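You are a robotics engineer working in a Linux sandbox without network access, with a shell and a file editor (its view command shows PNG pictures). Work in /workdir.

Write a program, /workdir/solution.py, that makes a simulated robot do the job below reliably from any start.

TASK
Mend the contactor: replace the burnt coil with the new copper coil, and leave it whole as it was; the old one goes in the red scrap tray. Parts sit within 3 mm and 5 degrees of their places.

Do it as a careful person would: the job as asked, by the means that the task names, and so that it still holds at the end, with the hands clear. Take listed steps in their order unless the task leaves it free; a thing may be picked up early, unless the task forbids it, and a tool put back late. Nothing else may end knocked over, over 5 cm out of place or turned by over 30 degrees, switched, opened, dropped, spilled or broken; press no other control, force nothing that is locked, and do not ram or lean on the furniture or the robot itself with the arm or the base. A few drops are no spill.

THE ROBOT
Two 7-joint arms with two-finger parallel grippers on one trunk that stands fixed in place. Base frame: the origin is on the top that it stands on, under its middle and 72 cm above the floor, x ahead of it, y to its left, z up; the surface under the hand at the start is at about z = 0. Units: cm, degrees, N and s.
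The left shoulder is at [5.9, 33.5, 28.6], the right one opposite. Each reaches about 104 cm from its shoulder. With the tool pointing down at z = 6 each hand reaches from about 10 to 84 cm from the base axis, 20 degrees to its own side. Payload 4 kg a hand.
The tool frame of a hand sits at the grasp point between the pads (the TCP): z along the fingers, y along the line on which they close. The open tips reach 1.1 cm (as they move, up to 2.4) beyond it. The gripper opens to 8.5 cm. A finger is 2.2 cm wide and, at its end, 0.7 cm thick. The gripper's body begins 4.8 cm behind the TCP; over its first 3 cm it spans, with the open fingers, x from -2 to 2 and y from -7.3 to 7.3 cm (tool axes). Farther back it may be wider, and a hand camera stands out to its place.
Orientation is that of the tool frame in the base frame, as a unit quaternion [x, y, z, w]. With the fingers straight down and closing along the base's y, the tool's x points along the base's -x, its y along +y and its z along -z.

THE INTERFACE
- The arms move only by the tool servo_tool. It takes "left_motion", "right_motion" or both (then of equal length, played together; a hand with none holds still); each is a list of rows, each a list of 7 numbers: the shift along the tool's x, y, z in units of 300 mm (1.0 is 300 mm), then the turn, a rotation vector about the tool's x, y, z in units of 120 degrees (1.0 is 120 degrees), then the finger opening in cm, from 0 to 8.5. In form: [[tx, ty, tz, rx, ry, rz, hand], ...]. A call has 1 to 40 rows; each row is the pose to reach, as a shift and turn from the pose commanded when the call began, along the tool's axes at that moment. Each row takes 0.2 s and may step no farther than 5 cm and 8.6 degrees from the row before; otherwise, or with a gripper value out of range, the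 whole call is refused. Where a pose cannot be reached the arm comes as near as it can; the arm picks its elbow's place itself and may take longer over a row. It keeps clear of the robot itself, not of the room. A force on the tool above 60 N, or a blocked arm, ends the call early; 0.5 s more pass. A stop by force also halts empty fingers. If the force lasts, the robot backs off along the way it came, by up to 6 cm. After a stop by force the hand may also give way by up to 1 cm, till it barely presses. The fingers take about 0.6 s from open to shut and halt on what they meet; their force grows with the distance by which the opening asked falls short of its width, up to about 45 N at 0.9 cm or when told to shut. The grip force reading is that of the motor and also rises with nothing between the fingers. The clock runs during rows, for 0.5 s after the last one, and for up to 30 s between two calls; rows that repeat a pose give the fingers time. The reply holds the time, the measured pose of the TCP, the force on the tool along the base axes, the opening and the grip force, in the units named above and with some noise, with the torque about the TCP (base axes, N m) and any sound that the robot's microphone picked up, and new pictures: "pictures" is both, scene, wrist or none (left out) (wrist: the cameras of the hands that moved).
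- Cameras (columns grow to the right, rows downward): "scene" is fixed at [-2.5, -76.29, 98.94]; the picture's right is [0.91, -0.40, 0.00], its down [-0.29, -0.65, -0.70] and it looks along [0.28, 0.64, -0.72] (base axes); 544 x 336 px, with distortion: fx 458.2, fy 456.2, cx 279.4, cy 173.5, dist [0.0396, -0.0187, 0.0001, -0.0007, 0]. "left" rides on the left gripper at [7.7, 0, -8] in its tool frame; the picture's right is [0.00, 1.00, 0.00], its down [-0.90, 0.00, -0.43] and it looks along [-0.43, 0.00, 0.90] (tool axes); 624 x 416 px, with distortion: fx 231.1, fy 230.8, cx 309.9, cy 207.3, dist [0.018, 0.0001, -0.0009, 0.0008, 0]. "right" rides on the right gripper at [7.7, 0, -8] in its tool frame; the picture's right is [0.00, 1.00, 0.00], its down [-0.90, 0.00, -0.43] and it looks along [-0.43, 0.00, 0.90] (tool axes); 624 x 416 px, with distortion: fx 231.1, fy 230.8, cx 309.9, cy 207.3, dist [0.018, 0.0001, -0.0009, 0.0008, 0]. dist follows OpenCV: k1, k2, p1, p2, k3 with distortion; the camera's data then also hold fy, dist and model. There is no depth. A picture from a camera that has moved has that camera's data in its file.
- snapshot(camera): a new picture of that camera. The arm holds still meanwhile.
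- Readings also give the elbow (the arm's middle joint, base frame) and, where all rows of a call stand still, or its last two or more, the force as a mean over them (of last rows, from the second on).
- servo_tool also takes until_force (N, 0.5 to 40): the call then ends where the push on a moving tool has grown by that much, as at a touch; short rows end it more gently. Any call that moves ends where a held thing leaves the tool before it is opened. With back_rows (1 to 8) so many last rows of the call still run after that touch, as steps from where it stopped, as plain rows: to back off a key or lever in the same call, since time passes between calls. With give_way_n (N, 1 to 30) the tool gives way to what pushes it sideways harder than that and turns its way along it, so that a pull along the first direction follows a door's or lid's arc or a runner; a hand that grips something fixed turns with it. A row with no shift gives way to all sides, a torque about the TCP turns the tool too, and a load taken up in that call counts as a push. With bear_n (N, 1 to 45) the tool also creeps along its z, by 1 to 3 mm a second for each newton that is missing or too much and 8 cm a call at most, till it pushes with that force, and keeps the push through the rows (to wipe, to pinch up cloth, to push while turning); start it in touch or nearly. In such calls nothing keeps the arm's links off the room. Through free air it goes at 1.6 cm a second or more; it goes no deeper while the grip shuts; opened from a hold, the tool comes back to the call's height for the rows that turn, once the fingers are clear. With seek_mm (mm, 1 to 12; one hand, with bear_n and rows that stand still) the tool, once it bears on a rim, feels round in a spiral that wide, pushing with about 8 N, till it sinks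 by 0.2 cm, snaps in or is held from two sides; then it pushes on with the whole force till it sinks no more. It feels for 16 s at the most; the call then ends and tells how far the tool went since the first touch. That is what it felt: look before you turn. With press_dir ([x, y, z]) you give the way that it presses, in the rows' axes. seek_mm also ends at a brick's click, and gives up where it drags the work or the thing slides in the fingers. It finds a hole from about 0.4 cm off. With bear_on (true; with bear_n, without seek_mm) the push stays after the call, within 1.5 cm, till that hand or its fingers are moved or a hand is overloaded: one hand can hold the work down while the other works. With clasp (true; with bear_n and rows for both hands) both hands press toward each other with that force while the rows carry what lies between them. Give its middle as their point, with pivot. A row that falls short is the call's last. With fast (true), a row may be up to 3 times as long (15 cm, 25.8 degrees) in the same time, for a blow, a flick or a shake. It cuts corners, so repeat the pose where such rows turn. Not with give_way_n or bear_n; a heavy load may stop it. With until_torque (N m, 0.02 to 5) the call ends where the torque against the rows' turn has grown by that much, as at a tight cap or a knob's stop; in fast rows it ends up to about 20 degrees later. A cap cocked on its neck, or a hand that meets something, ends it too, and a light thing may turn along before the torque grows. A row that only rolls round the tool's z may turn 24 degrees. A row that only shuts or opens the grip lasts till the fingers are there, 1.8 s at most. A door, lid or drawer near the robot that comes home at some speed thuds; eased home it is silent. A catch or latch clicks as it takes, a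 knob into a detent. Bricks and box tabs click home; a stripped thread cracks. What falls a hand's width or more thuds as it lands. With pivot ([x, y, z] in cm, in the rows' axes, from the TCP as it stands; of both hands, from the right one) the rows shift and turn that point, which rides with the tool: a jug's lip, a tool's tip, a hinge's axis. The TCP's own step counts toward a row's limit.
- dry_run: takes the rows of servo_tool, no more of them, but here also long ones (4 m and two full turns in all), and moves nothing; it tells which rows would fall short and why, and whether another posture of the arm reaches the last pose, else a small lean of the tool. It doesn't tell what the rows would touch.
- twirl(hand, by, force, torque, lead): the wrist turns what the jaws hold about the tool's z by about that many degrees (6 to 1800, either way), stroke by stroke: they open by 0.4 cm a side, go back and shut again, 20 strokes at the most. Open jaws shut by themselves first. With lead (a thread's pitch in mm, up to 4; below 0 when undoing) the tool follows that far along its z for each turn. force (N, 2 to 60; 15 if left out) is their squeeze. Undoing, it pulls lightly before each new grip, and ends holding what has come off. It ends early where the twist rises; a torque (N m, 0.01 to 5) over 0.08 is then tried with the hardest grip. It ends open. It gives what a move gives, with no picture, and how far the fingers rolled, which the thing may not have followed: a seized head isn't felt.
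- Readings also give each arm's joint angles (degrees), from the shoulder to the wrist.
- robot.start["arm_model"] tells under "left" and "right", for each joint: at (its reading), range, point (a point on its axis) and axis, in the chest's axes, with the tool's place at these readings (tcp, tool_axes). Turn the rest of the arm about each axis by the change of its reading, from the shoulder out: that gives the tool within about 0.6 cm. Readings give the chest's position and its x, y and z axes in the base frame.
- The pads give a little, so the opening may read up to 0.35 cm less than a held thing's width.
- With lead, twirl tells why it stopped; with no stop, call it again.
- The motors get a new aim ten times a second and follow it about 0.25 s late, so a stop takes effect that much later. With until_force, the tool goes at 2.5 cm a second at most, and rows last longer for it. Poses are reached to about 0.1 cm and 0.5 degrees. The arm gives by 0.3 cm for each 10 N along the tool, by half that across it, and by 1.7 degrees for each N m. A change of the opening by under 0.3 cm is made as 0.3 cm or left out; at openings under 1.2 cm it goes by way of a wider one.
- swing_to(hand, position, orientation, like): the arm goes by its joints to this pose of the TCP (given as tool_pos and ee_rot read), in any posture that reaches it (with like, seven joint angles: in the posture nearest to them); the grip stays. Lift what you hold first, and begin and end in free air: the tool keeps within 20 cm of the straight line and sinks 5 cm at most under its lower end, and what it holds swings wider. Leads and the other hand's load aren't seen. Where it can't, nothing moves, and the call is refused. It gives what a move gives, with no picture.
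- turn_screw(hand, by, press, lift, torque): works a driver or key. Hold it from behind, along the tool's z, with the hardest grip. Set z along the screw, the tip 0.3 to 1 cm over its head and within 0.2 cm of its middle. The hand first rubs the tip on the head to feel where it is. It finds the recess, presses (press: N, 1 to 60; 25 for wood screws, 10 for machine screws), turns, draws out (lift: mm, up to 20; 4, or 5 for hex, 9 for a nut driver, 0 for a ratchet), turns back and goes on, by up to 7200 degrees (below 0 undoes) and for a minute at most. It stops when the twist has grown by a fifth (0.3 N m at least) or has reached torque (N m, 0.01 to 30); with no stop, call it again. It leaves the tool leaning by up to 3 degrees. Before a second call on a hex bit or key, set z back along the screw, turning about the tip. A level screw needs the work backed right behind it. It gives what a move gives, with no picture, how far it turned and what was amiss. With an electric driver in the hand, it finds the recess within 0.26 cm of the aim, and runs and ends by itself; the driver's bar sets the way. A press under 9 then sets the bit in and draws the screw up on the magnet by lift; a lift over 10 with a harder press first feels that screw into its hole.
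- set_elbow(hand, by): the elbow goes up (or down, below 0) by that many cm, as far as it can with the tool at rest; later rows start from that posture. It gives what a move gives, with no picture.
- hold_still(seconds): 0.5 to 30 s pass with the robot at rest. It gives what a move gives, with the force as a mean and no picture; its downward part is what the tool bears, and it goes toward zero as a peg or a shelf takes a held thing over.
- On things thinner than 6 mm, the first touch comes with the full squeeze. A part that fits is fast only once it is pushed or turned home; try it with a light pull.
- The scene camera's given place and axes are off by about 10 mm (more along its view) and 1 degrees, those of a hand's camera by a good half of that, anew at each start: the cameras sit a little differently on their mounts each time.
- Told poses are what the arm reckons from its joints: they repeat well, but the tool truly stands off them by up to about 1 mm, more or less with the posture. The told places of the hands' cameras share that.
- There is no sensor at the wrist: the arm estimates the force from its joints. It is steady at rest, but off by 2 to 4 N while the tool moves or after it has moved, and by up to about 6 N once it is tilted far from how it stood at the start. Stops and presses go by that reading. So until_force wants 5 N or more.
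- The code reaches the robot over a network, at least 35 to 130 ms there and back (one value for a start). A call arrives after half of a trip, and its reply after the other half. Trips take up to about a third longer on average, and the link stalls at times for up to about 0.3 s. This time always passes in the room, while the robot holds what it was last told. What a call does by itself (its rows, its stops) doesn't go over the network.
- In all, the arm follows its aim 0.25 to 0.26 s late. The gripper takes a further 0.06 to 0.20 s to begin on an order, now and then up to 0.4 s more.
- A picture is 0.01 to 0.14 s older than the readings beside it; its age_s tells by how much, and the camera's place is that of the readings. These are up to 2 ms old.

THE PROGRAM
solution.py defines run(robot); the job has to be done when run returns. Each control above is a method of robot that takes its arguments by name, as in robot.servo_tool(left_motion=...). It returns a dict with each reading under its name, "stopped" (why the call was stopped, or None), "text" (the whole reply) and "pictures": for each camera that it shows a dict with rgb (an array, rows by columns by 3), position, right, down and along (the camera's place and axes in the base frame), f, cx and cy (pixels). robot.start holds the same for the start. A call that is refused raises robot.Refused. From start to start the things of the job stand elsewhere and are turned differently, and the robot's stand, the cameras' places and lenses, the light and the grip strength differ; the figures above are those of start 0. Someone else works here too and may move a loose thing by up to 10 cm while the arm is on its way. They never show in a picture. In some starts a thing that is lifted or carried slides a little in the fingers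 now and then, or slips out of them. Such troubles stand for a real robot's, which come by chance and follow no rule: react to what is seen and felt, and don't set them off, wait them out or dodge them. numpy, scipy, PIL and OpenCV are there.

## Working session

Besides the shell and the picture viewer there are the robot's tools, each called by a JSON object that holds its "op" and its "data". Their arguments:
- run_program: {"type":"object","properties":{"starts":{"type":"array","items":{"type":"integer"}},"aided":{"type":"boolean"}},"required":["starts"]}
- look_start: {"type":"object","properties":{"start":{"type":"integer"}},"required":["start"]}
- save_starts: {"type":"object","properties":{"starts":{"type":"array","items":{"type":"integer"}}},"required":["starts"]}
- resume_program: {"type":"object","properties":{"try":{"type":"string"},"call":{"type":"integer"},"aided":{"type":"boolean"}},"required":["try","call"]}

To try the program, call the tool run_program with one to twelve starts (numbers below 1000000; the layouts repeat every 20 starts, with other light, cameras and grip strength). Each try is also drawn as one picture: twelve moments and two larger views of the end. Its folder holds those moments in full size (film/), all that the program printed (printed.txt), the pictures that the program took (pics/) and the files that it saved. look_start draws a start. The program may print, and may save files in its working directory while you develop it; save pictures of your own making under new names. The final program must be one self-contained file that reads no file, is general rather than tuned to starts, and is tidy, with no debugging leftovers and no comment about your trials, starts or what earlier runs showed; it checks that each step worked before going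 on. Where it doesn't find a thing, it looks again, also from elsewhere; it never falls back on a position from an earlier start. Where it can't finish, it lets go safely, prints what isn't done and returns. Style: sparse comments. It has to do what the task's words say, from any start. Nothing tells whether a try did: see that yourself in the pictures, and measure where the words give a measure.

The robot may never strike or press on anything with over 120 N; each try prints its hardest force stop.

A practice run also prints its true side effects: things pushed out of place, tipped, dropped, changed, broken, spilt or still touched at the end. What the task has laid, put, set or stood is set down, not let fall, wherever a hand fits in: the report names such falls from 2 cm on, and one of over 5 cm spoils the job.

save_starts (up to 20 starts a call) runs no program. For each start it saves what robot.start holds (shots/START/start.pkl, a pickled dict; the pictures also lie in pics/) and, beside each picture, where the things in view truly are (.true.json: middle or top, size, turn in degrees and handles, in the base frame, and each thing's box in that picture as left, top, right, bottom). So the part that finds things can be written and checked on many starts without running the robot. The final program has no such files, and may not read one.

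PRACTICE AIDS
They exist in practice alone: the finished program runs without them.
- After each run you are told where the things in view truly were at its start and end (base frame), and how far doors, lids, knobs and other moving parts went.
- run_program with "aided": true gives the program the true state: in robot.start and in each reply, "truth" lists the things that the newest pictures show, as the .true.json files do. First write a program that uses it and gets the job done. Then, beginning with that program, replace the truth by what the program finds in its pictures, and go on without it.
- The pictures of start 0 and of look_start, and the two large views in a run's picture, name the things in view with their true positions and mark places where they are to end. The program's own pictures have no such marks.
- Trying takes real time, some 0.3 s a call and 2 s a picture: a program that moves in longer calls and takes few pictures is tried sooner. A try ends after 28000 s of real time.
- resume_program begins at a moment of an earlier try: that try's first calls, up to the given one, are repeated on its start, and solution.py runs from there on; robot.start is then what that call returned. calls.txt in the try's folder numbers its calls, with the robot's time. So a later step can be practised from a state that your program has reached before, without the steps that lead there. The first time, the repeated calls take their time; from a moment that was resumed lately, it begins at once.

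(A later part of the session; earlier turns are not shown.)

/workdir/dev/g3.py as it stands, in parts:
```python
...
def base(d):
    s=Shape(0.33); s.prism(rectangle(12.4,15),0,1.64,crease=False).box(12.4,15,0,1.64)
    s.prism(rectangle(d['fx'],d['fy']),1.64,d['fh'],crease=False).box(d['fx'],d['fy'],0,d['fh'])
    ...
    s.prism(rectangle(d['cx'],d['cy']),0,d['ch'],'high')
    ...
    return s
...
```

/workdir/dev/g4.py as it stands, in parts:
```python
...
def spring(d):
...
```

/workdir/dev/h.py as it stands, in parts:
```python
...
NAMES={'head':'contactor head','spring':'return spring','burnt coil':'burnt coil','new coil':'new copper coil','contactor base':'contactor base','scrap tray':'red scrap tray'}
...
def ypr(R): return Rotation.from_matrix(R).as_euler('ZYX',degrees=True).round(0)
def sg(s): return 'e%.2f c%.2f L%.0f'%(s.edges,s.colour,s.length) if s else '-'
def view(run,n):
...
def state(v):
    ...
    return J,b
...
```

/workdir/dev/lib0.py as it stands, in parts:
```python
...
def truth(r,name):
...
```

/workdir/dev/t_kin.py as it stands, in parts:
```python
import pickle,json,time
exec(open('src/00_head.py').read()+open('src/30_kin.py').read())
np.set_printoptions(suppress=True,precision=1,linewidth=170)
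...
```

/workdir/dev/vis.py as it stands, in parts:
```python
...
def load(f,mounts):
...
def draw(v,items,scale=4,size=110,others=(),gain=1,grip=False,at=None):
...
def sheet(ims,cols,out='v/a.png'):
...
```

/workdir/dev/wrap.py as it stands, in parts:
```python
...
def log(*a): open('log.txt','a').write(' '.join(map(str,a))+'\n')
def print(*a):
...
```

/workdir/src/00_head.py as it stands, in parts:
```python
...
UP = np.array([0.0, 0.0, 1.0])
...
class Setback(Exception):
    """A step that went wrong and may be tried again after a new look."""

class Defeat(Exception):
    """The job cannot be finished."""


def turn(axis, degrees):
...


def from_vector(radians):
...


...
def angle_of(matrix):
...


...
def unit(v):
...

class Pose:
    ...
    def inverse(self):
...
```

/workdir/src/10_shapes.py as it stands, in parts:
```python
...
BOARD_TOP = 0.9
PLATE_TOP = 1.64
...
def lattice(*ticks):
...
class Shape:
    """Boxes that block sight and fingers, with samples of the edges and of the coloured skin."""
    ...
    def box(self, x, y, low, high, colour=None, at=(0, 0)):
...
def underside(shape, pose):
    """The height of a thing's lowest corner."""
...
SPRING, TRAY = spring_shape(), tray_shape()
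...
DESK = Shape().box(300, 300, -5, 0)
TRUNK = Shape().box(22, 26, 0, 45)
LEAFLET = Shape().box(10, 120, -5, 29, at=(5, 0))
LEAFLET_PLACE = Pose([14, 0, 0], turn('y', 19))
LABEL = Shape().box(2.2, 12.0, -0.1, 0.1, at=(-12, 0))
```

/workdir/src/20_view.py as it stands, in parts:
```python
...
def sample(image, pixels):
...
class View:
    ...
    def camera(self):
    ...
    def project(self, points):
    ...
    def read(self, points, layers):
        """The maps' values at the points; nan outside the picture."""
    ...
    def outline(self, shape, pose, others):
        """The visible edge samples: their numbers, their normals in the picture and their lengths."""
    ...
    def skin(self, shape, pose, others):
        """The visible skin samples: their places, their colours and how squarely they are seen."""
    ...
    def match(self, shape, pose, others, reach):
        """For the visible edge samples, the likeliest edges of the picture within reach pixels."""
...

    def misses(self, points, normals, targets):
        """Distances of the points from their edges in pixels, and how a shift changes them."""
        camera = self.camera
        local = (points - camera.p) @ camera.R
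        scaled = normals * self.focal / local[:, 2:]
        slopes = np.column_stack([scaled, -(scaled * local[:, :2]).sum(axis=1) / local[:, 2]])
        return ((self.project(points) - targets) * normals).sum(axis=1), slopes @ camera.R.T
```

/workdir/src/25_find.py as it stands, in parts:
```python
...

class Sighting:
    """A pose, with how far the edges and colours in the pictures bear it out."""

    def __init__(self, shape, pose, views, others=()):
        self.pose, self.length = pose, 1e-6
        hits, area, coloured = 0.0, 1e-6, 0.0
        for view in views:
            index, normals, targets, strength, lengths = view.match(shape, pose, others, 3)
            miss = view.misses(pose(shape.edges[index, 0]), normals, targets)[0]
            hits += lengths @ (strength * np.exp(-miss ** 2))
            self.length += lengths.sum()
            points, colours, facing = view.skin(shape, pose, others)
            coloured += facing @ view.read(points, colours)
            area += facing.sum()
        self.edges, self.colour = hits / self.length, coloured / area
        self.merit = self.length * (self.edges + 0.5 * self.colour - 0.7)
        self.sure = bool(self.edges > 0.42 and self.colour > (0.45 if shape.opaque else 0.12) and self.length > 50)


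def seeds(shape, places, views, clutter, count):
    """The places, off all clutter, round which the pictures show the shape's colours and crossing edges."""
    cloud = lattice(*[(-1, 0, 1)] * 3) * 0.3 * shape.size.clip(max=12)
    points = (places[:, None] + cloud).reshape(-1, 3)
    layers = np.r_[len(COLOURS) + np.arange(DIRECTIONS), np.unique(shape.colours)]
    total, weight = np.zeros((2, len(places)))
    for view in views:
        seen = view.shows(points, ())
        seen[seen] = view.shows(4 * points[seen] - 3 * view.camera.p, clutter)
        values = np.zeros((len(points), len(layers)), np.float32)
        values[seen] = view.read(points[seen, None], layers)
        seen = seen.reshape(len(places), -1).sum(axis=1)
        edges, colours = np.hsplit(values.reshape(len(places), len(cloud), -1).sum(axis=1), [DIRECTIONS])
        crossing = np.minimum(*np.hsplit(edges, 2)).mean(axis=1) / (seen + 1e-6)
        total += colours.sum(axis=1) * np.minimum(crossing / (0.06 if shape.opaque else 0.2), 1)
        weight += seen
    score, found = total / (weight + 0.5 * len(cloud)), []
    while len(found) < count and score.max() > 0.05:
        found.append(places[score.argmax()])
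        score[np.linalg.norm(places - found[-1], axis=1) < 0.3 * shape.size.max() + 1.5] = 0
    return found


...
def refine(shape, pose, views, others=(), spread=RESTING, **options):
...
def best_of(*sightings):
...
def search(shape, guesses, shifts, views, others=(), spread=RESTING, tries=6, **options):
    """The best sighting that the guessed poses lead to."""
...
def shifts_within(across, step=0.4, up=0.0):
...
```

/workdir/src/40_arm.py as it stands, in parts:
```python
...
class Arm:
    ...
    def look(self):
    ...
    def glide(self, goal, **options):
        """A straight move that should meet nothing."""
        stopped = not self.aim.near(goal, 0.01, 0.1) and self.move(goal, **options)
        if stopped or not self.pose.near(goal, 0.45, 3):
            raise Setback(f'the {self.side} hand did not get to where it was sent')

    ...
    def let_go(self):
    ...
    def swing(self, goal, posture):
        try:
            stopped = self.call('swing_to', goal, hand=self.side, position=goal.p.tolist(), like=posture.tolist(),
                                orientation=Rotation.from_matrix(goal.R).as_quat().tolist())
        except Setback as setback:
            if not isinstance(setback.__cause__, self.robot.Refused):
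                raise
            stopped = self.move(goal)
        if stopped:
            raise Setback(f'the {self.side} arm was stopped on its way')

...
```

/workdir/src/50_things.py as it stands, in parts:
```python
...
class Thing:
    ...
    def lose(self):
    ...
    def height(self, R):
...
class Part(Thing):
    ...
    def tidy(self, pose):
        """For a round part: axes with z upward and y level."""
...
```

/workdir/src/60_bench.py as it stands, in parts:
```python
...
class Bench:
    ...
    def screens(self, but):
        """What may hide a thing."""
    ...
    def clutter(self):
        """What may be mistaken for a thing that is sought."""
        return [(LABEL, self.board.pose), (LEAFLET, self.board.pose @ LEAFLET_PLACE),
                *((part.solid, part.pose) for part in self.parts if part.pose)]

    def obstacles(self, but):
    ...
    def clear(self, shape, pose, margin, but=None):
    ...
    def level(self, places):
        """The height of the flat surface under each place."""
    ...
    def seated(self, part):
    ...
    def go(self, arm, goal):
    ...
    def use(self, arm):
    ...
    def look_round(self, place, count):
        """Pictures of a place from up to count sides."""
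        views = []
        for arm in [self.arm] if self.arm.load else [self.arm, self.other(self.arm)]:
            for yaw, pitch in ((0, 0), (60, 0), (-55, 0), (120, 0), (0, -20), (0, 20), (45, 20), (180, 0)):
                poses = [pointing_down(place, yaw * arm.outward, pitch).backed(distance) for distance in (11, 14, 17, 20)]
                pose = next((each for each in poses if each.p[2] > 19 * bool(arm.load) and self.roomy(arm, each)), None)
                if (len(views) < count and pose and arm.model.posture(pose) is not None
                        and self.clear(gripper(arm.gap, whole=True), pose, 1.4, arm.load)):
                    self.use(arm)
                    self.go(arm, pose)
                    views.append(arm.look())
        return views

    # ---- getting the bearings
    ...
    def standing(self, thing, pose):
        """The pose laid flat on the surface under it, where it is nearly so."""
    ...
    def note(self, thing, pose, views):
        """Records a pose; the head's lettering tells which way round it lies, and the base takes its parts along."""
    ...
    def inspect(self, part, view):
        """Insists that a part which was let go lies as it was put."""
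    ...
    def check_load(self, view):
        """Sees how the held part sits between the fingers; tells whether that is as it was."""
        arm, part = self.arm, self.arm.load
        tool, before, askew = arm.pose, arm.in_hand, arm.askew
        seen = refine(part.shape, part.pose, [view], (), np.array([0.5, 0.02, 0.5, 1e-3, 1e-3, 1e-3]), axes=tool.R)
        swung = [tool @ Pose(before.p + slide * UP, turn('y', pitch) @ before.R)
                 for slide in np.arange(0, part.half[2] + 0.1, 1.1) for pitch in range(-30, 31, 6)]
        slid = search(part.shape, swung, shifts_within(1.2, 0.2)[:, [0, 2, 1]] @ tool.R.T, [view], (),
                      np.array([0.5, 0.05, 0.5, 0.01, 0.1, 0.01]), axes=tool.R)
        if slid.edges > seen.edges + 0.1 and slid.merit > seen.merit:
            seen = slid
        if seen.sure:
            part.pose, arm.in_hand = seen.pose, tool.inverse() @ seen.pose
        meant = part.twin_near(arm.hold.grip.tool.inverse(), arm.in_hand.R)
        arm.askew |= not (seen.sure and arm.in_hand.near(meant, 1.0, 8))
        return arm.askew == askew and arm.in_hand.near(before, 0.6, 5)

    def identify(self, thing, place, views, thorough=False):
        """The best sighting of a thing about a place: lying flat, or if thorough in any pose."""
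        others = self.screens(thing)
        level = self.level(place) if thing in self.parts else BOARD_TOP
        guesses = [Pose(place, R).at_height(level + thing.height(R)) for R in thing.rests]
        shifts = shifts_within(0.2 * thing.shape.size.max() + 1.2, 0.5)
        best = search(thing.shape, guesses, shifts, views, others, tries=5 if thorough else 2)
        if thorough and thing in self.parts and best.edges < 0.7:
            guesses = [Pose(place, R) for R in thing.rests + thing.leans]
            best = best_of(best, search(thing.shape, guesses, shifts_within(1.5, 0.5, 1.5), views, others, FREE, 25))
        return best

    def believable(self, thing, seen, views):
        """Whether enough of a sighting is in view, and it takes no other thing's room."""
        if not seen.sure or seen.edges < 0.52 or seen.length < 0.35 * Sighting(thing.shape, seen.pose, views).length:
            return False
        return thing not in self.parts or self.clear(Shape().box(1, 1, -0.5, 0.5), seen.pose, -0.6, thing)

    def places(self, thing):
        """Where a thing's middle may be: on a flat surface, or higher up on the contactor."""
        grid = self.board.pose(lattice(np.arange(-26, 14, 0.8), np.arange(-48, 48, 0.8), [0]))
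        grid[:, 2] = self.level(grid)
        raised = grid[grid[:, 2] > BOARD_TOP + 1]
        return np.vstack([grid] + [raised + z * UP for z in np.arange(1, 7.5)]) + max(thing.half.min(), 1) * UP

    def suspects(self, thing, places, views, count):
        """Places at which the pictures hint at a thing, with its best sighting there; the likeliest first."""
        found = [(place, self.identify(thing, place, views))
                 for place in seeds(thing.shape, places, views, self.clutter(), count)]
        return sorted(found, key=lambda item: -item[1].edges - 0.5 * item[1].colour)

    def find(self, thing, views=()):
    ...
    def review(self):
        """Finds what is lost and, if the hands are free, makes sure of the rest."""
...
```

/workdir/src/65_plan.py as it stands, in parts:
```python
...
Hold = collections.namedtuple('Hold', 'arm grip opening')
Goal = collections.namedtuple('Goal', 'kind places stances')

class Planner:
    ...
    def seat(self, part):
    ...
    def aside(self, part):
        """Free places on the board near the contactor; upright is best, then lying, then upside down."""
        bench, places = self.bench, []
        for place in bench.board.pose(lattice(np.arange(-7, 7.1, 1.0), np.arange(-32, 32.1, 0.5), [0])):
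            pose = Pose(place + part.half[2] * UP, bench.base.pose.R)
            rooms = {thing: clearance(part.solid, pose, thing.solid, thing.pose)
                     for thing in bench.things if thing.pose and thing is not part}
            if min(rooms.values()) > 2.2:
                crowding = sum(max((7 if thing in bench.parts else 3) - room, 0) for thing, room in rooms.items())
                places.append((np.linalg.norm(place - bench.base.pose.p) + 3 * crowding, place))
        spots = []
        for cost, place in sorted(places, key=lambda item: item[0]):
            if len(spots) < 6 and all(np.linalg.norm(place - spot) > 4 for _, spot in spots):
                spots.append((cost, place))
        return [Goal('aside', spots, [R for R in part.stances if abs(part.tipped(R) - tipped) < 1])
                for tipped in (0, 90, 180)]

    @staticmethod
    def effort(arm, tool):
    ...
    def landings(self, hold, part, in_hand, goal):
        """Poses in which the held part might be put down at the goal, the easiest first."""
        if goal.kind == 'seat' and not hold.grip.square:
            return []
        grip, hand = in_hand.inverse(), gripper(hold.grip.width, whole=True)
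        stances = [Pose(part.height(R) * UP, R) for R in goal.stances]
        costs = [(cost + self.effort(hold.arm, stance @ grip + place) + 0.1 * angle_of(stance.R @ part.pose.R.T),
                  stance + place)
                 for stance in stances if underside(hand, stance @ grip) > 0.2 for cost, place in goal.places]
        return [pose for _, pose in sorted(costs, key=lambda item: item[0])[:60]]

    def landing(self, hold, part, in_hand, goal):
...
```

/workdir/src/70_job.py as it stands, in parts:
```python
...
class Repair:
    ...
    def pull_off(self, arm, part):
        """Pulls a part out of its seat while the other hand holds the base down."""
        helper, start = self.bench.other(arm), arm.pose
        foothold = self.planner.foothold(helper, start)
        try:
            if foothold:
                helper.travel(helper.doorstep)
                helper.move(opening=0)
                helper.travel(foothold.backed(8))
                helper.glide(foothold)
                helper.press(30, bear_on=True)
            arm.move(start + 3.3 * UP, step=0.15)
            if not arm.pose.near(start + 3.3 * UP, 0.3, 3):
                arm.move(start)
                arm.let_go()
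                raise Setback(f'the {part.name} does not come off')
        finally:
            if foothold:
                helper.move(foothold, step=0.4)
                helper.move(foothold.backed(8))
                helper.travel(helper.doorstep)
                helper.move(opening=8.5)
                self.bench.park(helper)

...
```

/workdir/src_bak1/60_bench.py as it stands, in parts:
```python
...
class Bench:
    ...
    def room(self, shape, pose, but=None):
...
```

```bash
cd /workdir; cat > /tmp/ed.py <<'E'
import re
def sub(f,a,b,n=1):
    p='/workdir/src/'+f; s=open(p).read()
    assert s.count(a)>=1,(f,a)
    assert n==0 or s.count(a)==n,(f,a,s.count(a))
    open(p,'w').write(s.replace(a,b))
E
cat > /tmp/e1.py <<'E'
exec(open('/tmp/ed.py').read())
sub('00_head.py','''class Defeat(Exception):''','''class Shortfall(Setback):
    """A hand did not get to where it was sent."""


class Defeat(Exception):''')
sub('10_shapes.py','''TRUNK = Shape().box(22, 26, 0, 45)
''','''TRUNK = Shape().box(22, 26, 0, 45).box(14, 14, 0, 40, at=(5.9, 33.5)).box(14, 14, 0, 40, at=(5.9, -33.5))
''')
sub('10_shapes.py','''LABEL = Shape().box(2.2, 12.0, -0.1, 0.1, at=(-12, 0))
''','''BOARD_LABEL = Shape().box(2.2, 12.0, -0.1, 0.1, at=(-12, 0))
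BASE_LABEL = Shape().box(1.6, 2.6, PLATE_TOP - 0.1, PLATE_TOP + 0.1, at=(-5.4, 0))
POINT = Shape().box(0, 0, 0, 0)
''')
sub('25_find.py','''        hits, area, coloured = 0.0, 1e-6, 0.0
''','''        hits, area, coloured = 0.0, 1e-6, 0.0
''')
sub('25_find.py','''            coloured += facing @ view.read(points, colours)
            area += facing.sum()
''','''            facing *= shape.spacing * view.focal[0] / np.linalg.norm(points - view.camera.p, axis=1)
            coloured += facing @ view.read(points, colours)
            area += facing.sum()
''')
sub('25_find.py','''self.length * (self.edges + 0.5 * self.colour - 0.7)''','''self.length * (self.edges - 0.45) + area * (self.colour - 0.4)''')
sub('40_arm.py','''raise Setback(f'the {self.side} hand did not get to''','''raise Shortfall(f'the {self.side} hand did not get to''')
sub('40_arm.py','''raise Setback(f'the {self.side} arm was stopped on its way')''','''raise Shortfall(f'the {self.side} arm was stopped on its way')''')
sub('60_bench.py','''        return [(LABEL, self.board.pose), (LEAFLET, self.board.pose @ LEAFLET_PLACE),
                *((part.solid, part.pose) for part in self.parts if part.pose)]
''','''        return [(BOARD_LABEL, self.board.pose), (BASE_LABEL, self.base.pose or self.base.last_seen),
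                (LEAFLET, self.board.pose @ LEAFLET_PLACE), *((part.solid, part.pose) for part in self.parts if part.pose)]
''')
sub('60_bench.py','''                    self.use(arm)
                    self.go(arm, pose)
                    views.append(arm.look())
        return views
''','''                    with contextlib.suppress(Shortfall):
                        self.use(arm)
                        self.go(arm, pose)
                        views.append(arm.look())
        return views
''')
sub('60_bench.py','''        swung = [tool @ Pose(before.p + slide * UP, turn('y', pitch) @ before.R)
                 for slide in np.arange(0, part.half[2] + 0.1, 1.1) for pitch in range(-30, 31, 6)]
        slid = search(part.shape, swung, shifts_within(1.2, 0.2)[:, [0, 2, 1]] @ tool.R.T, [view], (),
                      np.array([0.5, 0.05, 0.5, 0.01, 0.1, 0.01]), axes=tool.R)
''','''        play, swing = (0.2, 0) if part.round else (1.0, 30)
        down = unit(-UP @ tool.R * [1, 0, 1])
        guesses = [tool @ Pose(before.p + slide * down, turn('y', pitch) @ before.R)
                   for slide in np.arange(0, part.half[2] + 0.5, 1.5 * play) for pitch in range(-swing, swing + 1, 6)]
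        slid = search(part.shape, guesses, shifts_within(play, 0.2)[:, [0, 2, 1]] @ tool.R.T, [view], (),
                      np.array([play / 2, 0.05, 0.5, 0.01, 0.01 + swing / 300, 0.01]), axes=tool.R)
''')
sub('60_bench.py','''        best = search(thing.shape, guesses, shifts, views, others, tries=5 if thorough else 2)
        if thorough''','''        best = search(thing.shape, guesses, shifts, views, others, tries=8 if thorough else 2)
        if thing in self.parts and np.linalg.norm((place - self.base.pose.p)[:2]) < 3:
            best = best_of(best, refine(thing.shape, self.base.pose @ thing.seat, views, others))
        if thorough''')
sub('60_bench.py','''        """Whether enough of a sighting is in view, and it takes no other thing's room."""
        if not seen.sure or seen.edges < 0.52 or seen.length < 0.35 * Sighting(thing.shape, seen.pose, views).length:
            return False
        return thing not in self.parts or self.clear(Shape().box(1, 1, -0.5, 0.5), seen.pose, -0.6, thing)
''','''        """Whether enough of a sighting is in view; a part must be neither sunk into anything nor afloat."""
        pose = seen.pose
        if not seen.sure or seen.edges < 0.52 or seen.length < 0.35 * Sighting(thing.shape, pose, views).length:
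            return False
        return thing not in self.parts or (pose.p[2] > self.level(pose.p) + thing.half.min() - 0.4
                                           and self.clear(POINT, pose, -0.8, thing)
                                           and not self.clear(thing.solid, pose, 0.4, thing))
''')
sub('60_bench.py','''        """Where a thing's middle may be: on a flat surface, or higher up on the contactor."""
        grid = self.board.pose(lattice(np.arange(-26, 14, 0.8), np.arange(-48, 48, 0.8), [0]))
        grid[:, 2] = self.level(grid)
        raised = grid[grid[:, 2] > BOARD_TOP + 1]
        return np.vstack([grid] + [raised + z * UP for z in np.arange(1, 7.5)]) + max(thing.half.min(), 1) * UP
''','''        """Where a thing's middle may be: on a flat surface, and higher up on the contactor."""
        grid = self.board.pose(lattice(np.arange(-26, 14, 0.8), np.arange(-48, 48, 0.8), [0]))
        grid[:, 2] = self.level(grid) + max(thing.half.min(), 1)
        raised = grid[self.level(grid) > BOARD_TOP + 1]
        return grid, np.vstack([raised + z * UP for z in np.arange(1, 7.5)])
''')
sub('60_bench.py','''    def suspects(self, thing, places, views, count):
        """Places at which the pictures hint at a thing, with its best sighting there; the likeliest first."""
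        found = [(place, self.identify(thing, place, views))
                 for place in seeds(thing.shape, places, views, self.clutter(), count)]
        return sorted(found, key=lambda item: -item[1].edges - 0.5 * item[1].colour)
''','''    def suspects(self, thing, views):
        """The best sightings at the places where the pictures hint at a thing, the likeliest first."""
        flat, raised = self.places(thing)
        spots = seeds(thing.shape, flat, views, self.clutter(), 6)
        if thing in self.parts:
            spots += [*seeds(thing.shape, raised, views, self.clutter(), 2), (self.base.pose @ thing.seat).p]
        found = [(spot, self.identify(thing, spot, views)) for spot in spots]
        return sorted(found, key=lambda item: -item[1].edges - 0.5 * item[1].colour)
''')
E
python /tmp/e1.py; grep -n "def find(self" -A 32 src/60_bench.py
```

```text
290:    def find(self, thing, views=()):
291-        """Searches for a thing: round where it was last seen, then all over the board and beside it."""
292-        lookouts = [(thing.last_seen.p * [1, 1, 0] + 8 * UP, 2)] if thing.last_seen else []
293-        lookouts += [(self.board.pose([x, y, 8]), 1) for x in (0, -9) for y in (-14, 14, -30, 30, 0)]
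294-        views, places, tried = list(views), self.places(thing), []
295-        for lookout in [None] * bool(views) + lookouts:
296-            views = self.look_round(*lookout) if lookout else views
297-            suspects = self.suspects(thing, places, views, 6) if views else []
298-            for place, seen in suspects[:2]:
299-                if len(views) > 2 and self.believable(thing, seen, views):
300-                    return self.note(thing, self.standing(thing, seen.pose) or seen.pose, views)
301-                if len(tried) < 10 and all(np.linalg.norm(place - each) > 2.5 for each in tried):
302-                    tried.append(place)
303-                    close = self.look_round(place, 3 if thing in self.parts else 1)
304-                    near = places[np.linalg.norm(places - place, axis=1) < 4]
305-                    for spot in seeds(thing.shape, near, close, self.clutter(), 1):
306-                        seen = self.identify(thing, spot, close, thorough=True)
307-                        if self.believable(thing, seen, close):
308-                            return self.note(thing, self.standing(thing, seen.pose) or seen.pose, close)
309-        raise Defeat(f'the {thing.name} is not to be found')
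310-
311-    def review(self):
312-        """Finds what is lost and, if the hands are free, makes sure of the rest."""
313-        for thing in sorted(self.things, key=lambda each: each is not self.base and bool(each.pose)):
314-            inside = thing in (self.spring, self.old, self.new) and self.seated(thing) and self.seated(self.head)
315-            if thing.pose and not (inside or self.arm.load):
316-                if self.confirm(thing, self.look_round(thing.pose.p, 1)) is False:
317-                    thing.lose()
318-            if not thing.pose:
319-                self.find(thing)
```

```bash
cd /workdir; cat > /tmp/e2.py <<'E'
exec(open('/tmp/ed.py').read())
s=open('/workdir/src/60_bench.py').read()
a=s.index('    def suspects(self'); b=s.index('    def review(self)')
s=s[:a]+'''    def suspects(self, thing, views):
        """The places at which the pictures hint at a thing, each with its best sighting there."""
        flat, raised = self.places(thing)
        spots = seeds(thing.shape, flat, views, self.clutter(), 6)
        if thing in self.parts:
            spots += [*seeds(thing.shape, raised, views, self.clutter(), 2), (self.base.pose @ thing.seat).p]
        return [(spot, self.identify(thing, spot, views)) for spot in spots]

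    def hunt(self, thing):
        """Close looks at what may be a thing: round where it was last seen, then all over the board and beside it."""
        lookouts = [(thing.last_seen.p * [1, 1, 0] + 8 * UP, 2)] if thing.last_seen else []
        lookouts += [(self.board.pose([x, y, 8]), 1) for x in (0, -9) for y in (-14, 14, -30, 30, 0)]
        places, suspects, tried = np.vstack(self.places(thing)), [], []
        for lookout in lookouts + [None] * 3:
            suspects += self.suspects(thing, self.look_round(*lookout)) if lookout else []
            fresh = (place for place, seen in sorted(suspects, key=lambda item: -item[1].edges - 0.5 * item[1].colour)
                     if (seen.edges > 0.36 or not lookout) and all(np.linalg.norm(place - each) > 2.5 for each in tried))
            for place in itertools.islice(fresh, 2):
                tried.append(place)
                views = self.look_round(place, 3 if thing in self.parts else 1)
                near = places[np.linalg.norm(places - place, axis=1) < 4]
                spot, = seeds(thing.shape, near, views, self.clutter(), 1) or [place]
                yield self.identify(thing, spot, views, thorough=True), views

    def find(self, thing, views=()):
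        at_hand = sorted((seen for _, seen in self.suspects(thing, views)), key=lambda seen: -seen.edges) if views else []
        for seen, views in itertools.chain(zip(at_hand, [views]), self.hunt(thing)):
            if self.believable(thing, seen, views):
                return self.note(thing, self.standing(thing, seen.pose) or seen.pose, views)
        raise Defeat(f'the {thing.name} is not to be found')

'''+s[b:]
open('/workdir/src/60_bench.py','w').write(s)
sub('60_bench.py',"np.linalg.norm((place - self.base.pose.p)[:2]) < 3:","np.linalg.norm((place - self.base.pose.p)[:2]) < 5:")
sub('65_plan.py',"Goal = collections.namedtuple('Goal', 'kind places stances')","Goal = collections.namedtuple('Goal', 'kind places stances tilts', defaults=[(0,)])")
sub('65_plan.py','''        """Free places on the board near the contactor; upright is best, then lying, then upside down."""''','''        """Free places on the board; upright is best, then lying. Let go on an edge, a part settles by itself."""''')
sub('65_plan.py','''        return [Goal('aside', spots, [R for R in part.stances if abs(part.tipped(R) - tipped) < 1])
                for tipped in (0, 90, 180)]
''','''        return [Goal('aside', spots, [R for R in part.stances if abs(part.tipped(R) - tipped) < 1], tilts)
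                for tipped, tilts in ((0, (0, -15, 15)), (0, (-30, 30)), (90, (0, -15, 15)), (180, (0,)))]
''')
sub('65_plan.py','''        stances = [Pose(part.height(R) * UP, R) for R in goal.stances]
        costs = [(cost + self.effort(hold.arm, stance @ grip + place) + 0.1 * angle_of(stance.R @ part.pose.R.T),
                  stance + place)
                 for stance in stances if underside(hand, stance @ grip) > 0.2 for cost, place in goal.places]
        return [pose for _, pose in sorted(costs, key=lambda item: item[0])[:60]]
''','''        options = []
        for tilt, flat in itertools.product(goal.tilts, goal.stances):
            R = flat @ from_vector(np.radians(tilt) * grip.R[:, 1])
            stance = Pose(part.height(part.tidy(Pose(R=R)).R) * UP, R)
            if underside(hand, stance @ grip) > 0.2:
                bother = 1.5 * abs(tilt) + 0.1 * angle_of(R @ part.pose.R.T)
                options += [(cost + bother + self.effort(hold.arm, stance @ grip + place), stance + place)
                            for cost, place in goal.places]
        return [pose for _, pose in sorted(options, key=lambda item: item[0])[:100]]
''')
sub('70_job.py','''        arm.let_go()
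        bench.inspect(part, arm.look())
''','''        arm.let_go()
        if bench.standing(part, pose):
            bench.inspect(part, arm.look())
        else:
            part.lose()
            bench.find(part)
''')
E
python /tmp/e2.py; cat > /tmp/t1.py <<'E'
exec(open('dev/h.py').read())
def test(run,ns,name,drop=None):
    vs=[view(run,n) for n in ns]; J,b=state(vs[0]); t=next(x for x in b.things if x.name==name); t.pose=None
    T=vs[0].truth.get(NAMES[name]); t0=time.time()
    S=sorted(b.suspects(t,vs),key=lambda item: -item[1].edges - 0.5 * item[1].colour)
    print(run,ns,name,T and (T['centre'],T['yaw'],T['tilt']))
    for p,s in S[:3]: print('   ',p,sg(s),s.pose.p,ypr(s.pose.R),b.believable(t,s,vs))
    if len(vs)>2:
        places=np.vstack(b.places(t)); place=S[0][0]; near=places[np.linalg.norm(places-place,axis=1)<4]
        spot,=seeds(t.shape,near,vs,b.clutter(),1) or [place]
        s=b.identify(t,spot,vs,True); print('  thorough',sg(s),s.pose.p,ypr(s.pose.R),b.believable(t,s,vs),'%.0fs'%(time.time()-t0))
if __name__=='__main__':
    test('018_start104',(38,39),'spring'); test('018_start104',(40,41,42),'spring')
    test('018_start113',(40,41),'new coil'); test('018_start113',(42,43,44),'new coil')
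E
python /tmp/t1.py; grep -n -E 'LOOK|FIND|slipped' runs/018_start111/log.txt | sed -n 18,32p | tr '\n' ' '
```

```text
018_start104 (38, 39) spring ([29.0, 17.0, 1.9], -90.0, 0)
    [28.82 17.08  1.9 ] e0.73 c0.76 L298 [28.98 17.14  1.9 ] [15. -0.  0.] True
    [28.76  4.28  3.54] e0.41 c0.93 L440 [30.28  5.28  7.16] [ 5. -0.  0.] False
    [26.38  8.29  3.54] e0.41 c0.93 L440 [30.28  5.28  7.16] [ 5. -0.  0.] False
018_start104 (40, 41, 42) spring ([29.0, 17.0, 1.9], -90.0, 0)
    [28.82 17.08  1.9 ] e0.81 c0.68 L527 [29.07 17.11  1.9 ] [20. -0.  0.] True
    [32.76  3.47  5.54] e0.42 c0.78 L473 [30.13  5.25  7.16] [-5. -0.  0.] False
    [30.28  5.19  7.16] e0.42 c0.78 L473 [30.13  5.25  7.16] [-5. -0.  0.] False
  thorough e0.81 c0.68 L527 [29.07 17.11  1.9 ] [20. -0.  0.] True 4s
018_start113 (40, 41) new coil ([31.6, 15.4, 2.8], 104.0, 90)
    [31.72 15.15  2.5 ] e0.63 c0.82 L728 [31.16 15.22  2.8 ] [-78. -90.  91.] True
    [25.27 -0.19  4.98] e0.49 c0.11 L580 [23.89 -0.14  4.14] [   0.   -0. -180.] False
    [26.84 38.34  1.6 ] e0.21 c0.52 L279 [24.85 39.34  2.2 ] [180.   0.  90.] False
018_start113 (42, 43, 44) new coil ([31.6, 15.4, 2.8], 104.0, 90)
    [31.72 15.95  2.5 ] e0.58 c0.90 L1454 [31.18 15.1   2.8 ] [ -6. -90.  20.] True
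    [26.97  1.54 11.14] e0.49 c0.32 L798 [26.56  0.5   4.14] [   1.   -0. -180.] False
    [27.77 -0.06  5.14] e0.49 c0.32 L798 [26.56  0.49  4.14] [   1.   -0. -180.] False
  thorough e0.71 c0.89 L968 [31.58 15.2   2.8 ] [ 37. -90. 157.] True 8s
127:   LOOK 16 left 136:   LOOK 17 left 140:   LOOK 18 left 149:   LOOK 19 left 156:   LOOK 20 left 160:   LOOK 21 left 166:!!!! Setback: the burnt coil slipped out of the fingers. 174:   LOOK 22 left 176:== FIND burnt coil 179:   LOOK 23 left 181:   LOOK 24 left 190:   LOOK 25 left 194:   LOOK 26 left 198:   LOOK 27 left 203:   LOOK 28 left 
```

```bash
cd /workdir; cat > /tmp/t2.py <<'E'
exec(open('/tmp/t1.py').read().split("if __name__")[0])
test('018_start111',(23,24),'burnt coil'); test('018_start111',(25,26,27),'burnt coil')
R={True:[],False:[]}
for run in sorted(os.listdir('runs')):
    if run[:3] not in('017','018'): continue
    for f in sorted(glob.glob(f'runs/{run}/[0-9]*.pkl')):
        d=pickle.load(open(f,'rb')); K=d['known']
        T={t['name']:t for t in d['truth'] or [] if 'centre' in t}
        if 'contactor base' not in K or 'new coil' not in K or 'head' not in K or d['load']: continue
        base=K['contactor base'][0]
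        if np.linalg.norm(K['new coil'][0]-base-[0,0,4.08])>.4 or np.linalg.norm((K['head'][0]-base)[:2])<5: continue
        v=view(run,int(f[-7:-4])); J,b=state(v); seat=b.base.pose@b.spring.seat
        there='return spring' in T and np.linalg.norm(np.array(T['return spring']['centre'])-seat.p)<.5
        o=b.screens(b.spring); 
        if Sighting(SPRING,seat,[v],o).length<50: continue
        s=best_of(refine(SPRING,seat,[v],o,reaches=(4,3,2,1.5)),search(SPRING,[seat],shifts_within(.8,.2),[v],o))
        R[bool(there)].append((s.edges,s.colour,s.length,run[-3:],f[-7:-4]))
for k in R:
    a=np.array([r[:3] for r in R[k]]); print(k,len(a),np.percentile(a[:,0],[0,5,25,50,75,95,100]),np.percentile(a[:,1],[0,5,25,50,75,95,100]))
print(sorted(R[True])[:8]); print(sorted(R[False])[-8:])
E
python /tmp/t2.py | sed -E 's/np.float(32|64)\(([0-9.]{4})[0-9]*\)/\2/g'
```

```text
018_start111 (23, 24) burnt coil ([35.3, 15.1, 5.0], -91.0, 0)
    [35.36 14.98  4.14] e0.71 c0.79 L850 [35.37 15.12  4.98] [-1.  0.  0.] True
    [36.97 17.38  4.14] e0.71 c0.79 L850 [35.37 15.12  4.98] [-1.  0.  0.] True
    [33.77 17.39  4.14] e0.71 c0.79 L850 [35.37 15.12  4.98] [-1.  0.  0.] True
018_start111 (25, 26, 27) burnt coil ([35.3, 15.1, 5.0], -91.0, 0)
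    [36.16 14.98  4.14] e0.73 c0.73 L1539 [35.37 15.12  4.98] [-1.  0.  0.] True
    [34.57 17.38  4.14] e0.73 c0.73 L1539 [35.37 15.12  4.98] [-1.  0.  0.] True
    [37.77 17.37  4.14] e0.73 c0.73 L1539 [35.37 15.12  4.98] [-1.  0.  0.] True
  thorough e0.73 c0.73 L1539 [35.37 15.12  4.98] [-1.  0.  0.] True 10s
True 46 [0.33 0.45 0.52 0.57 0.62 0.69 0.75] [0.53 0.63 0.73 0.78 0.82 0.87 0.91]
False 101 [0.28 0.31 0.35 0.42 0.49 0.52 0.79] [0.55 0.69 0.84 0.92 0.97 0.98 0.98]
[(0.33, 0.90, 108., 't60', '038'), (0.40, 0.63, 222., 't14', '038'), (0.44, 0.73, 318., '104', '105'), (0.46, 0.75, 124., '100', '063'), (0.48, 0.64, 163., 'rt7', '038'), (0.48, 0.78, 315., '109', '038'), (0.49, 0.73, 296., '100', '062'), (0.49, 0.72, 316., 'rt1', '038')]
[(0.52, 0.87, 228., '104', '068'), (0.52, 0.91, 190., '104', '038'), (0.52, 0.95, 248., '104', '063'), (0.52, 0.93, 282., '112', '052'), (0.52, 0.92, 205., '100', '047'), (0.53, 0.97, 272., '100', '048'), (0.56, 0.95, 253., '104', '079'), (0.79, 0.62, 63.2, '104', '048')]
```

```bash
cd /workdir; cat > /tmp/a.py <<'E'
exec(open('dev/h.py').read())
ims=[]
for run,n in (('017_start60',38),('017_start14',38),('018_start104',105),('018_start100',63),('018_start109',38),('018_start104',79),('018_start100',48),('018_start112',52)):
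    v=view(run,n); J,b=state(v); seat=b.base.pose@b.spring.seat
    ims.append(draw(v,[(Shape(),seat)],size=80,scale=4) if 0 else None)
    c=v.project(seat.p).round().astype(int); x0,y0=c-40
    M=np.array([[4,0,-x0*4],[0,4,-y0*4]],float); im=cv2.warpAffine(np.ascontiguousarray(v.raw[:,:,::-1]),M,(320,320),flags=cv2.INTER_CUBIC)
    cv2.putText(im,v.name[14:-4],(3,14),0,0.45,(0,255,255),1); ims[-1]=im
sheet(ims,4)
E
python /tmp/a.py
```

```text
(no output)
```

View /workdir/v/a.png

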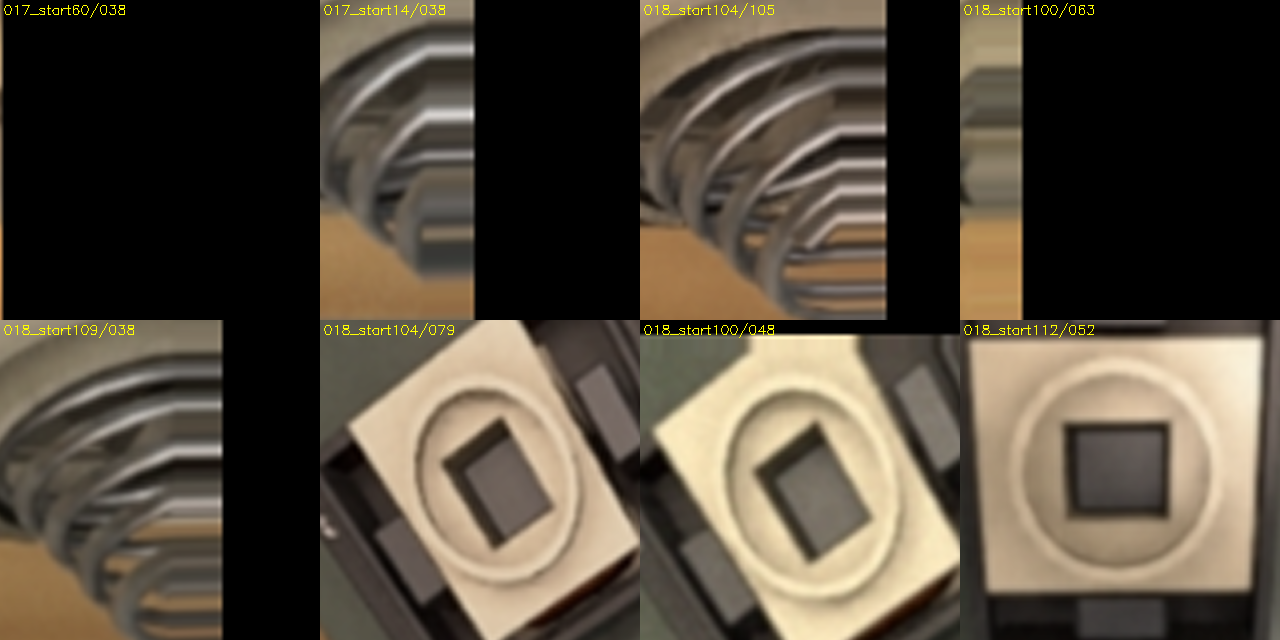

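```bash
cd /workdir; cat > /tmp/t3.py <<'E'
exec(open('dev/h.py').read())
def tex(v,s):
    g=np.log(v.tones[...,0]+6); m=cv2.GaussianBlur(g,(0,0),s); return np.sqrt(np.maximum(cv2.GaussianBlur(g*g,(0,0),s)-m*m,0))
def ridge(v,s):
    g=np.log(v.tones[...,0]+6); k=np.ones((s,s)); return cv2.GaussianBlur(cv2.morphologyEx(g,cv2.MORPH_CLOSE,k)-cv2.morphologyEx(g,cv2.MORPH_OPEN,k),(0,0),1)
import collections
R=collections.defaultdict(list)
for run in sorted(os.listdir('runs')):
    if run[:3] not in('017','018'): continue
    for f in sorted(glob.glob(f'runs/{run}/[0-9]*.pkl'))[9:70]:
        d=pickle.load(open(f,'rb')); K=d['known']
        T={t['name']:t for t in d['truth'] or [] if 'centre' in t}
        if 'contactor base' not in K or 'new coil' not in K or 'head' not in K or 'burnt coil' not in K or d['load'] not in(None,'spring'): continue
        base=K['contactor base'][0]
        if np.linalg.norm((K['head'][0]-base)[:2])<5: continue
        v=view(run,int(f[-7:-4])); J,b=state(v); seat=b.base.pose@b.spring.seat; o=b.screens(b.spring)
        coil='new' if b.seated(b.new) else 'old' if b.seated(b.old) else None
        cases=[]
        if 'return spring' in T:
            P=Pose(T['return spring']['centre']); on=np.linalg.norm(P.p-seat.p)<.5
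            cases.append(('held' if d['load'] else 'on '+str(coil) if on else 'board',P))
        if coil and not d['load'] and not('return spring' in T and on): cases.append(('bare '+coil,seat))
        for k,P in cases:
            px=v.project(P.p)
            if (px<40).any() or (px>v.size-40).any() or Sighting(SPRING,P,[v],o).length<100: continue
            s=best_of(refine(SPRING,P,[v],o,reaches=(4,3,2,1.5)),search(SPRING,[P],shifts_within(.4,.2),[v],o))
            pts=v.project(v.skin(SPRING,s.pose,o)[0])
            if not len(pts): continue
            t=sample(tex(v,1.5),pts).ravel(); r=sample(ridge(v,7),pts).ravel()
            R[k].append((s.edges,np.clip((t-.07)/.08,0,1).mean(),np.clip((r-.1)/.12,0,1).mean(),np.clip((r-.15)/.15,0,1).mean(),np.median(r)))
for k in R:
    a=np.array(R[k]); print(k,len(a))
    for j in range(5): print('    ',np.percentile(a[:,j],[0,5,50,95,100]),end='')
    print()
E
python /tmp/t3.py
```

```text
on old 48
     [0.51 0.6  0.68 0.89 0.9 ]     [0.73 0.85 0.92 0.98 0.98]     [0.44 0.68 0.89 0.99 1.  ]     [0.29 0.53 0.79 0.93 0.97]     [0.13 0.25 0.36 0.53 0.62]
held 74
     [0.6  0.62 0.74 0.81 0.83]     [0.56 0.6  0.82 0.95 0.97]     [0.46 0.55 0.86 0.97 0.98]     [0.22 0.33 0.73 0.89 0.93]     [0.14 0.17 0.32 0.48 0.59]
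board 205
     [0.57 0.65 0.76 0.84 0.87]     [0.25 0.39 0.66 0.97 1.  ]     [0.14 0.39 0.68 0.88 0.97]     [0.03 0.17 0.42 0.71 0.88]     [0.09 0.13 0.2  0.31 0.41]
bare old 65
     [0.22 0.27 0.34 0.46 0.55]     [0.2  0.42 0.64 0.75 0.79]     [0.25 0.35 0.54 0.69 0.74]     [0.17 0.27 0.41 0.56 0.58]     [0.05 0.09 0.18 0.27 0.35]
bare new 69
     [0.28 0.31 0.4  0.51 0.53]     [0.27 0.41 0.62 0.86 0.94]     [0.18 0.3  0.55 0.85 0.96]     [0.03 0.17 0.41 0.73 0.8 ]     [0.05 0.1  0.18 0.38 0.44]
on new 31
     [0.5  0.51 0.59 0.71 0.74]     [0.43 0.46 0.67 0.84 0.88]     [0.31 0.45 0.8  0.95 0.98]     [0.1  0.24 0.56 0.89 0.92]     [0.13 0.15 0.24 0.36 0.38]
```

```bash
cd /workdir; cat > /tmp/t3.py <<'E'
exec(open('dev/h.py').read())
from scipy.spatial import cKDTree
def fresh(v,shape,pose,others,rad,dirs):
    index,normals,targets,strength,lengths=v.match(shape,pose,others,3)
    pts=pose(shape.edges[index,0]); miss=v.misses(pts,normals,targets)[0]; px=v.project(pts)
    keep=np.ones(len(px),bool)
    for s,p in others:
        i,n,l=v.outline(s,p,[o for o in others if o[0] is not s])
        if not len(i): continue
        q=v.project(p(s.edges[i,0])); d=targets[:,None]-q
        across=np.abs((d*n).sum(2)); along=np.abs((d*n[:,::-1]*[1,-1]).sum(2))
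        keep&=~((across<rad)&(along<l/2+1)&(np.abs(normals@n.T)>dirs)).any(1)
    hit=strength*np.exp(-miss**2)
    return (lengths*keep)@hit/(lengths@keep+1e-6), (lengths*keep)@hit/lengths.sum(), lengths@keep/lengths.sum()
import collections
R=collections.defaultdict(list)
for run in sorted(os.listdir('runs')):
    if run[:3] not in('017','018'): continue
    for f in sorted(glob.glob(f'runs/{run}/[0-9]*.pkl'))[9:110]:
        d=pickle.load(open(f,'rb')); K=d['known']
        T={t['name']:t for t in d['truth'] or [] if 'centre' in t}
        if 'contactor base' not in K or 'new coil' not in K or 'head' not in K or 'burnt coil' not in K or d['load']: continue
        base=K['contactor base'][0]
        if np.linalg.norm((K['head'][0]-base)[:2])<5: continue
        v=view(run,int(f[-7:-4])); J,b=state(v); seat=b.base.pose@b.spring.seat; o=b.screens(b.spring)
        coil='new' if b.seated(b.new) else 'old' if b.seated(b.old) else None
        if not coil: continue
        on='return spring' in T and np.linalg.norm(T['return spring']['centre']-seat.p)<.5
        k,P=('on ' if on else 'bare ')+coil,seat
        px=v.project(P.p)
        if (px<40).any() or (px>v.size-40).any() or Sighting(SPRING,P,[v],o).length<100: continue
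        s=best_of(refine(SPRING,P,[v],o,reaches=(4,3,2,1.5)),search(SPRING,[P],shifts_within(.8,.2),[v],o))
        R[k].append((s.edges,*fresh(v,SPRING,s.pose,o,1.5,.7),*fresh(v,SPRING,s.pose,o,2.5,.0)))
for k in sorted(R):
    a=np.array(R[k]); print(k,len(a))
    for j in range(7): print(' ',np.percentile(a[:,j],[0,5,50,95,100]),end='')
    print()
E
python /tmp/t3.py
```

```text
bare new 87
  [0.28 0.31 0.41 0.52 0.56]  [0.16 0.22 0.35 0.6  0.9 ]  [0.01 0.05 0.1  0.22 0.36]  [0.06 0.13 0.27 0.69 0.81]  [0.   0.   0.25 0.44 0.82]  [0.   0.   0.03 0.14 0.19]  [0.   0.   0.12 0.49 0.54]
bare old 65
  [0.2  0.25 0.37 0.51 0.55]  [0.11 0.17 0.28 0.48 0.53]  [0.01 0.04 0.14 0.25 0.34]  [0.11 0.18 0.49 0.78 0.83]  [0.04 0.12 0.24 0.48 0.61]  [0.   0.01 0.09 0.16 0.18]  [0.03 0.07 0.32 0.63 0.7 ]
on new 33
  [0.49 0.52 0.59 0.7  0.75]  [0.47 0.51 0.63 0.8  0.82]  [0.32 0.32 0.38 0.44 0.45]  [0.5  0.51 0.59 0.72 0.76]  [0.41 0.47 0.6  0.77 0.84]  [0.13 0.14 0.23 0.31 0.32]  [0.17 0.19 0.4  0.51 0.56]
on old 48
  [0.56 0.61 0.7  0.87 0.89]  [0.52 0.61 0.71 0.9  0.93]  [0.35 0.41 0.52 0.59 0.62]  [0.57 0.58 0.7  0.79 0.9 ]  [0.56 0.6  0.73 0.94 0.95]  [0.18 0.24 0.33 0.43 0.45]  [0.21 0.27 0.48 0.58 0.62]
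```

```bash
cd /workdir; cat > /tmp/e3.py <<'E'
exec(open('/tmp/ed.py').read())
sub('20_view.py','''    def misses(self, points, normals, targets):''','''    def explained(self, pixels, normals, things):
        """Which of the picture's edges belong to the things."""
        taken = np.zeros(len(pixels), bool)
        for thing in things:
            shape, pose = thing
            index, across, lengths = self.outline(shape, pose, [other for other in things if other is not thing])
            offsets = pixels[:, None] - self.project(pose(shape.edges[index, 0]))
            taken |= ((np.abs((offsets * across).sum(axis=2)) < 1.5) & (np.abs(normals @ across.T) > 0.7)
                      & (np.linalg.norm(offsets, axis=2) < lengths / 2 + 1.3)).any(axis=1)
        return taken

    def misses(self, points, normals, targets):''')
s=open('/workdir/src/25_find.py').read()
a=s.index('class Sighting'); b=s.index('def seeds(')
s=s[:a]+'''class Sighting:
    """A pose, with how far the pictures bear it out; what can be seen through needs edges of its own."""

    def __init__(self, shape, pose, views, others=()):
        self.pose, self.length = pose, 1e-6
        hits, borrowed, area, coloured = 0.0, 0.0, 1e-6, 0.0
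        for view in views:
            index, normals, targets, strength, lengths = view.match(shape, pose, others, 3)
            found = lengths * strength * np.exp(-view.misses(pose(shape.edges[index, 0]), normals, targets)[0] ** 2)
            hits += found.sum()
            borrowed += 0 if shape.opaque else found @ view.explained(targets, normals, others)
            self.length += lengths.sum()
            points, colours, facing = view.skin(shape, pose, others)
            facing *= shape.spacing * view.focal[0] / np.linalg.norm(points - view.camera.p, axis=1)
            coloured += facing @ view.read(points, colours)
            area += facing.sum()
        self.edges, self.colour = (hits - max(borrowed - 0.23 * self.length, 0)) / self.length, coloured / area
        self.merit = self.length * (self.edges - 0.45) + area * (self.colour - 0.4)
        self.sure = bool(self.edges > 0.42 and self.colour > (0.45 if shape.opaque else 0.12) and self.length > 50)


'''+s[b:]
open('/workdir/src/25_find.py','w').write(s)
E
python /tmp/e3.py; sed -i 's/^        R\[k\].append.*/        R[k].append((s.edges,))/; s/range(7)/range(1)/' /tmp/t3.py; python /tmp/t3.py
cat > /tmp/t4.py <<'E'
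exec(open('dev/h.py').read())
import re
# replay check_load on recorded in-hand views of the spring and head
for run,n in (('018_start103',None),('018_start104',None),('018_start110',None),('017_start14',None)):
    out=[]; prev=None
    for f in sorted(glob.glob(f'runs/{run}/[0-9]*.pkl'))[9:60]:
        d=pickle.load(open(f,'rb'))
        if not d['load']: continue
        v=view(run,int(f[-7:-4])); J,b=state(v); part=next(p for p in b.parts if p.name==d['load']); T=v.truth.get(NAMES[part.name])
        if not T or T['tilt']>4: continue
        arm=b.arm; arm.reply=dict(arm.reply); arm.reply[arm.side+'_tool_pos']=v.tool.p; arm.reply[arm.side+'_ee_rot']=Rotation.from_matrix(v.tool.R).as_quat()
        arm.load=part; arm.in_hand=v.tool.inverse()@part.pose; g=min((g for g in part.grips if g.square),key=lambda g:angle_of(g.tool.inverse().R@arm.in_hand.R.T)); arm.hold=Hold(arm,g,8)
        ok=b.check_load(v); out.append('%s%s:%.2f%s'%(f[-6:-4],part.name[0],np.linalg.norm(part.pose.p-T['centre']),'' if ok else '!'))
    print(run,' '.join(out))
E
python /tmp/t4.py
```

```text
bare new 87
  [0.24 0.28 0.33 0.43 0.55]
bare old 65
  [0.2  0.25 0.32 0.42 0.46]
on new 33
  [0.49 0.52 0.57 0.65 0.68]
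on old 48
  [0.56 0.6  0.7  0.8  0.82]
018_start103 12h:0.16 13h:0.19 17s:0.41 18s:0.41 22b:0.14 23b:0.20 27n:0.24 28n:0.11 29n:0.16 33s:0.43 34s:1.34! 37s:0.17 41s:0.54 42s:0.48 43s:0.32 58h:0.17 59h:0.13 60h:0.20
018_start104 12h:0.12 13h:0.16 17s:0.27 18s:0.05 22b:0.11 23b:0.10 27n:0.16 28n:0.13 29n:0.14 33s:0.27 34s:1.50!
018_start110 12h:0.04 13h:0.07 17s:0.04 18s:0.08 22b:0.04 23b:0.04 38n:0.12 39n:0.07 40n:0.06 44s:0.08 45s:0.21 46s:0.21 50h:0.07! 51h:0.06! 52h:0.06! 56h:0.06 57h:0.09 58h:0.04
017_start14 12h:0.05 13h:0.04 17s:0.10 18s:0.07 22b:0.06 23b:0.03 27n:0.09 28n:0.05 29n:0.06 33s:0.04 34s:0.03 35s:0.21 39h:0.06 40h:0.04 41h:0.05
```

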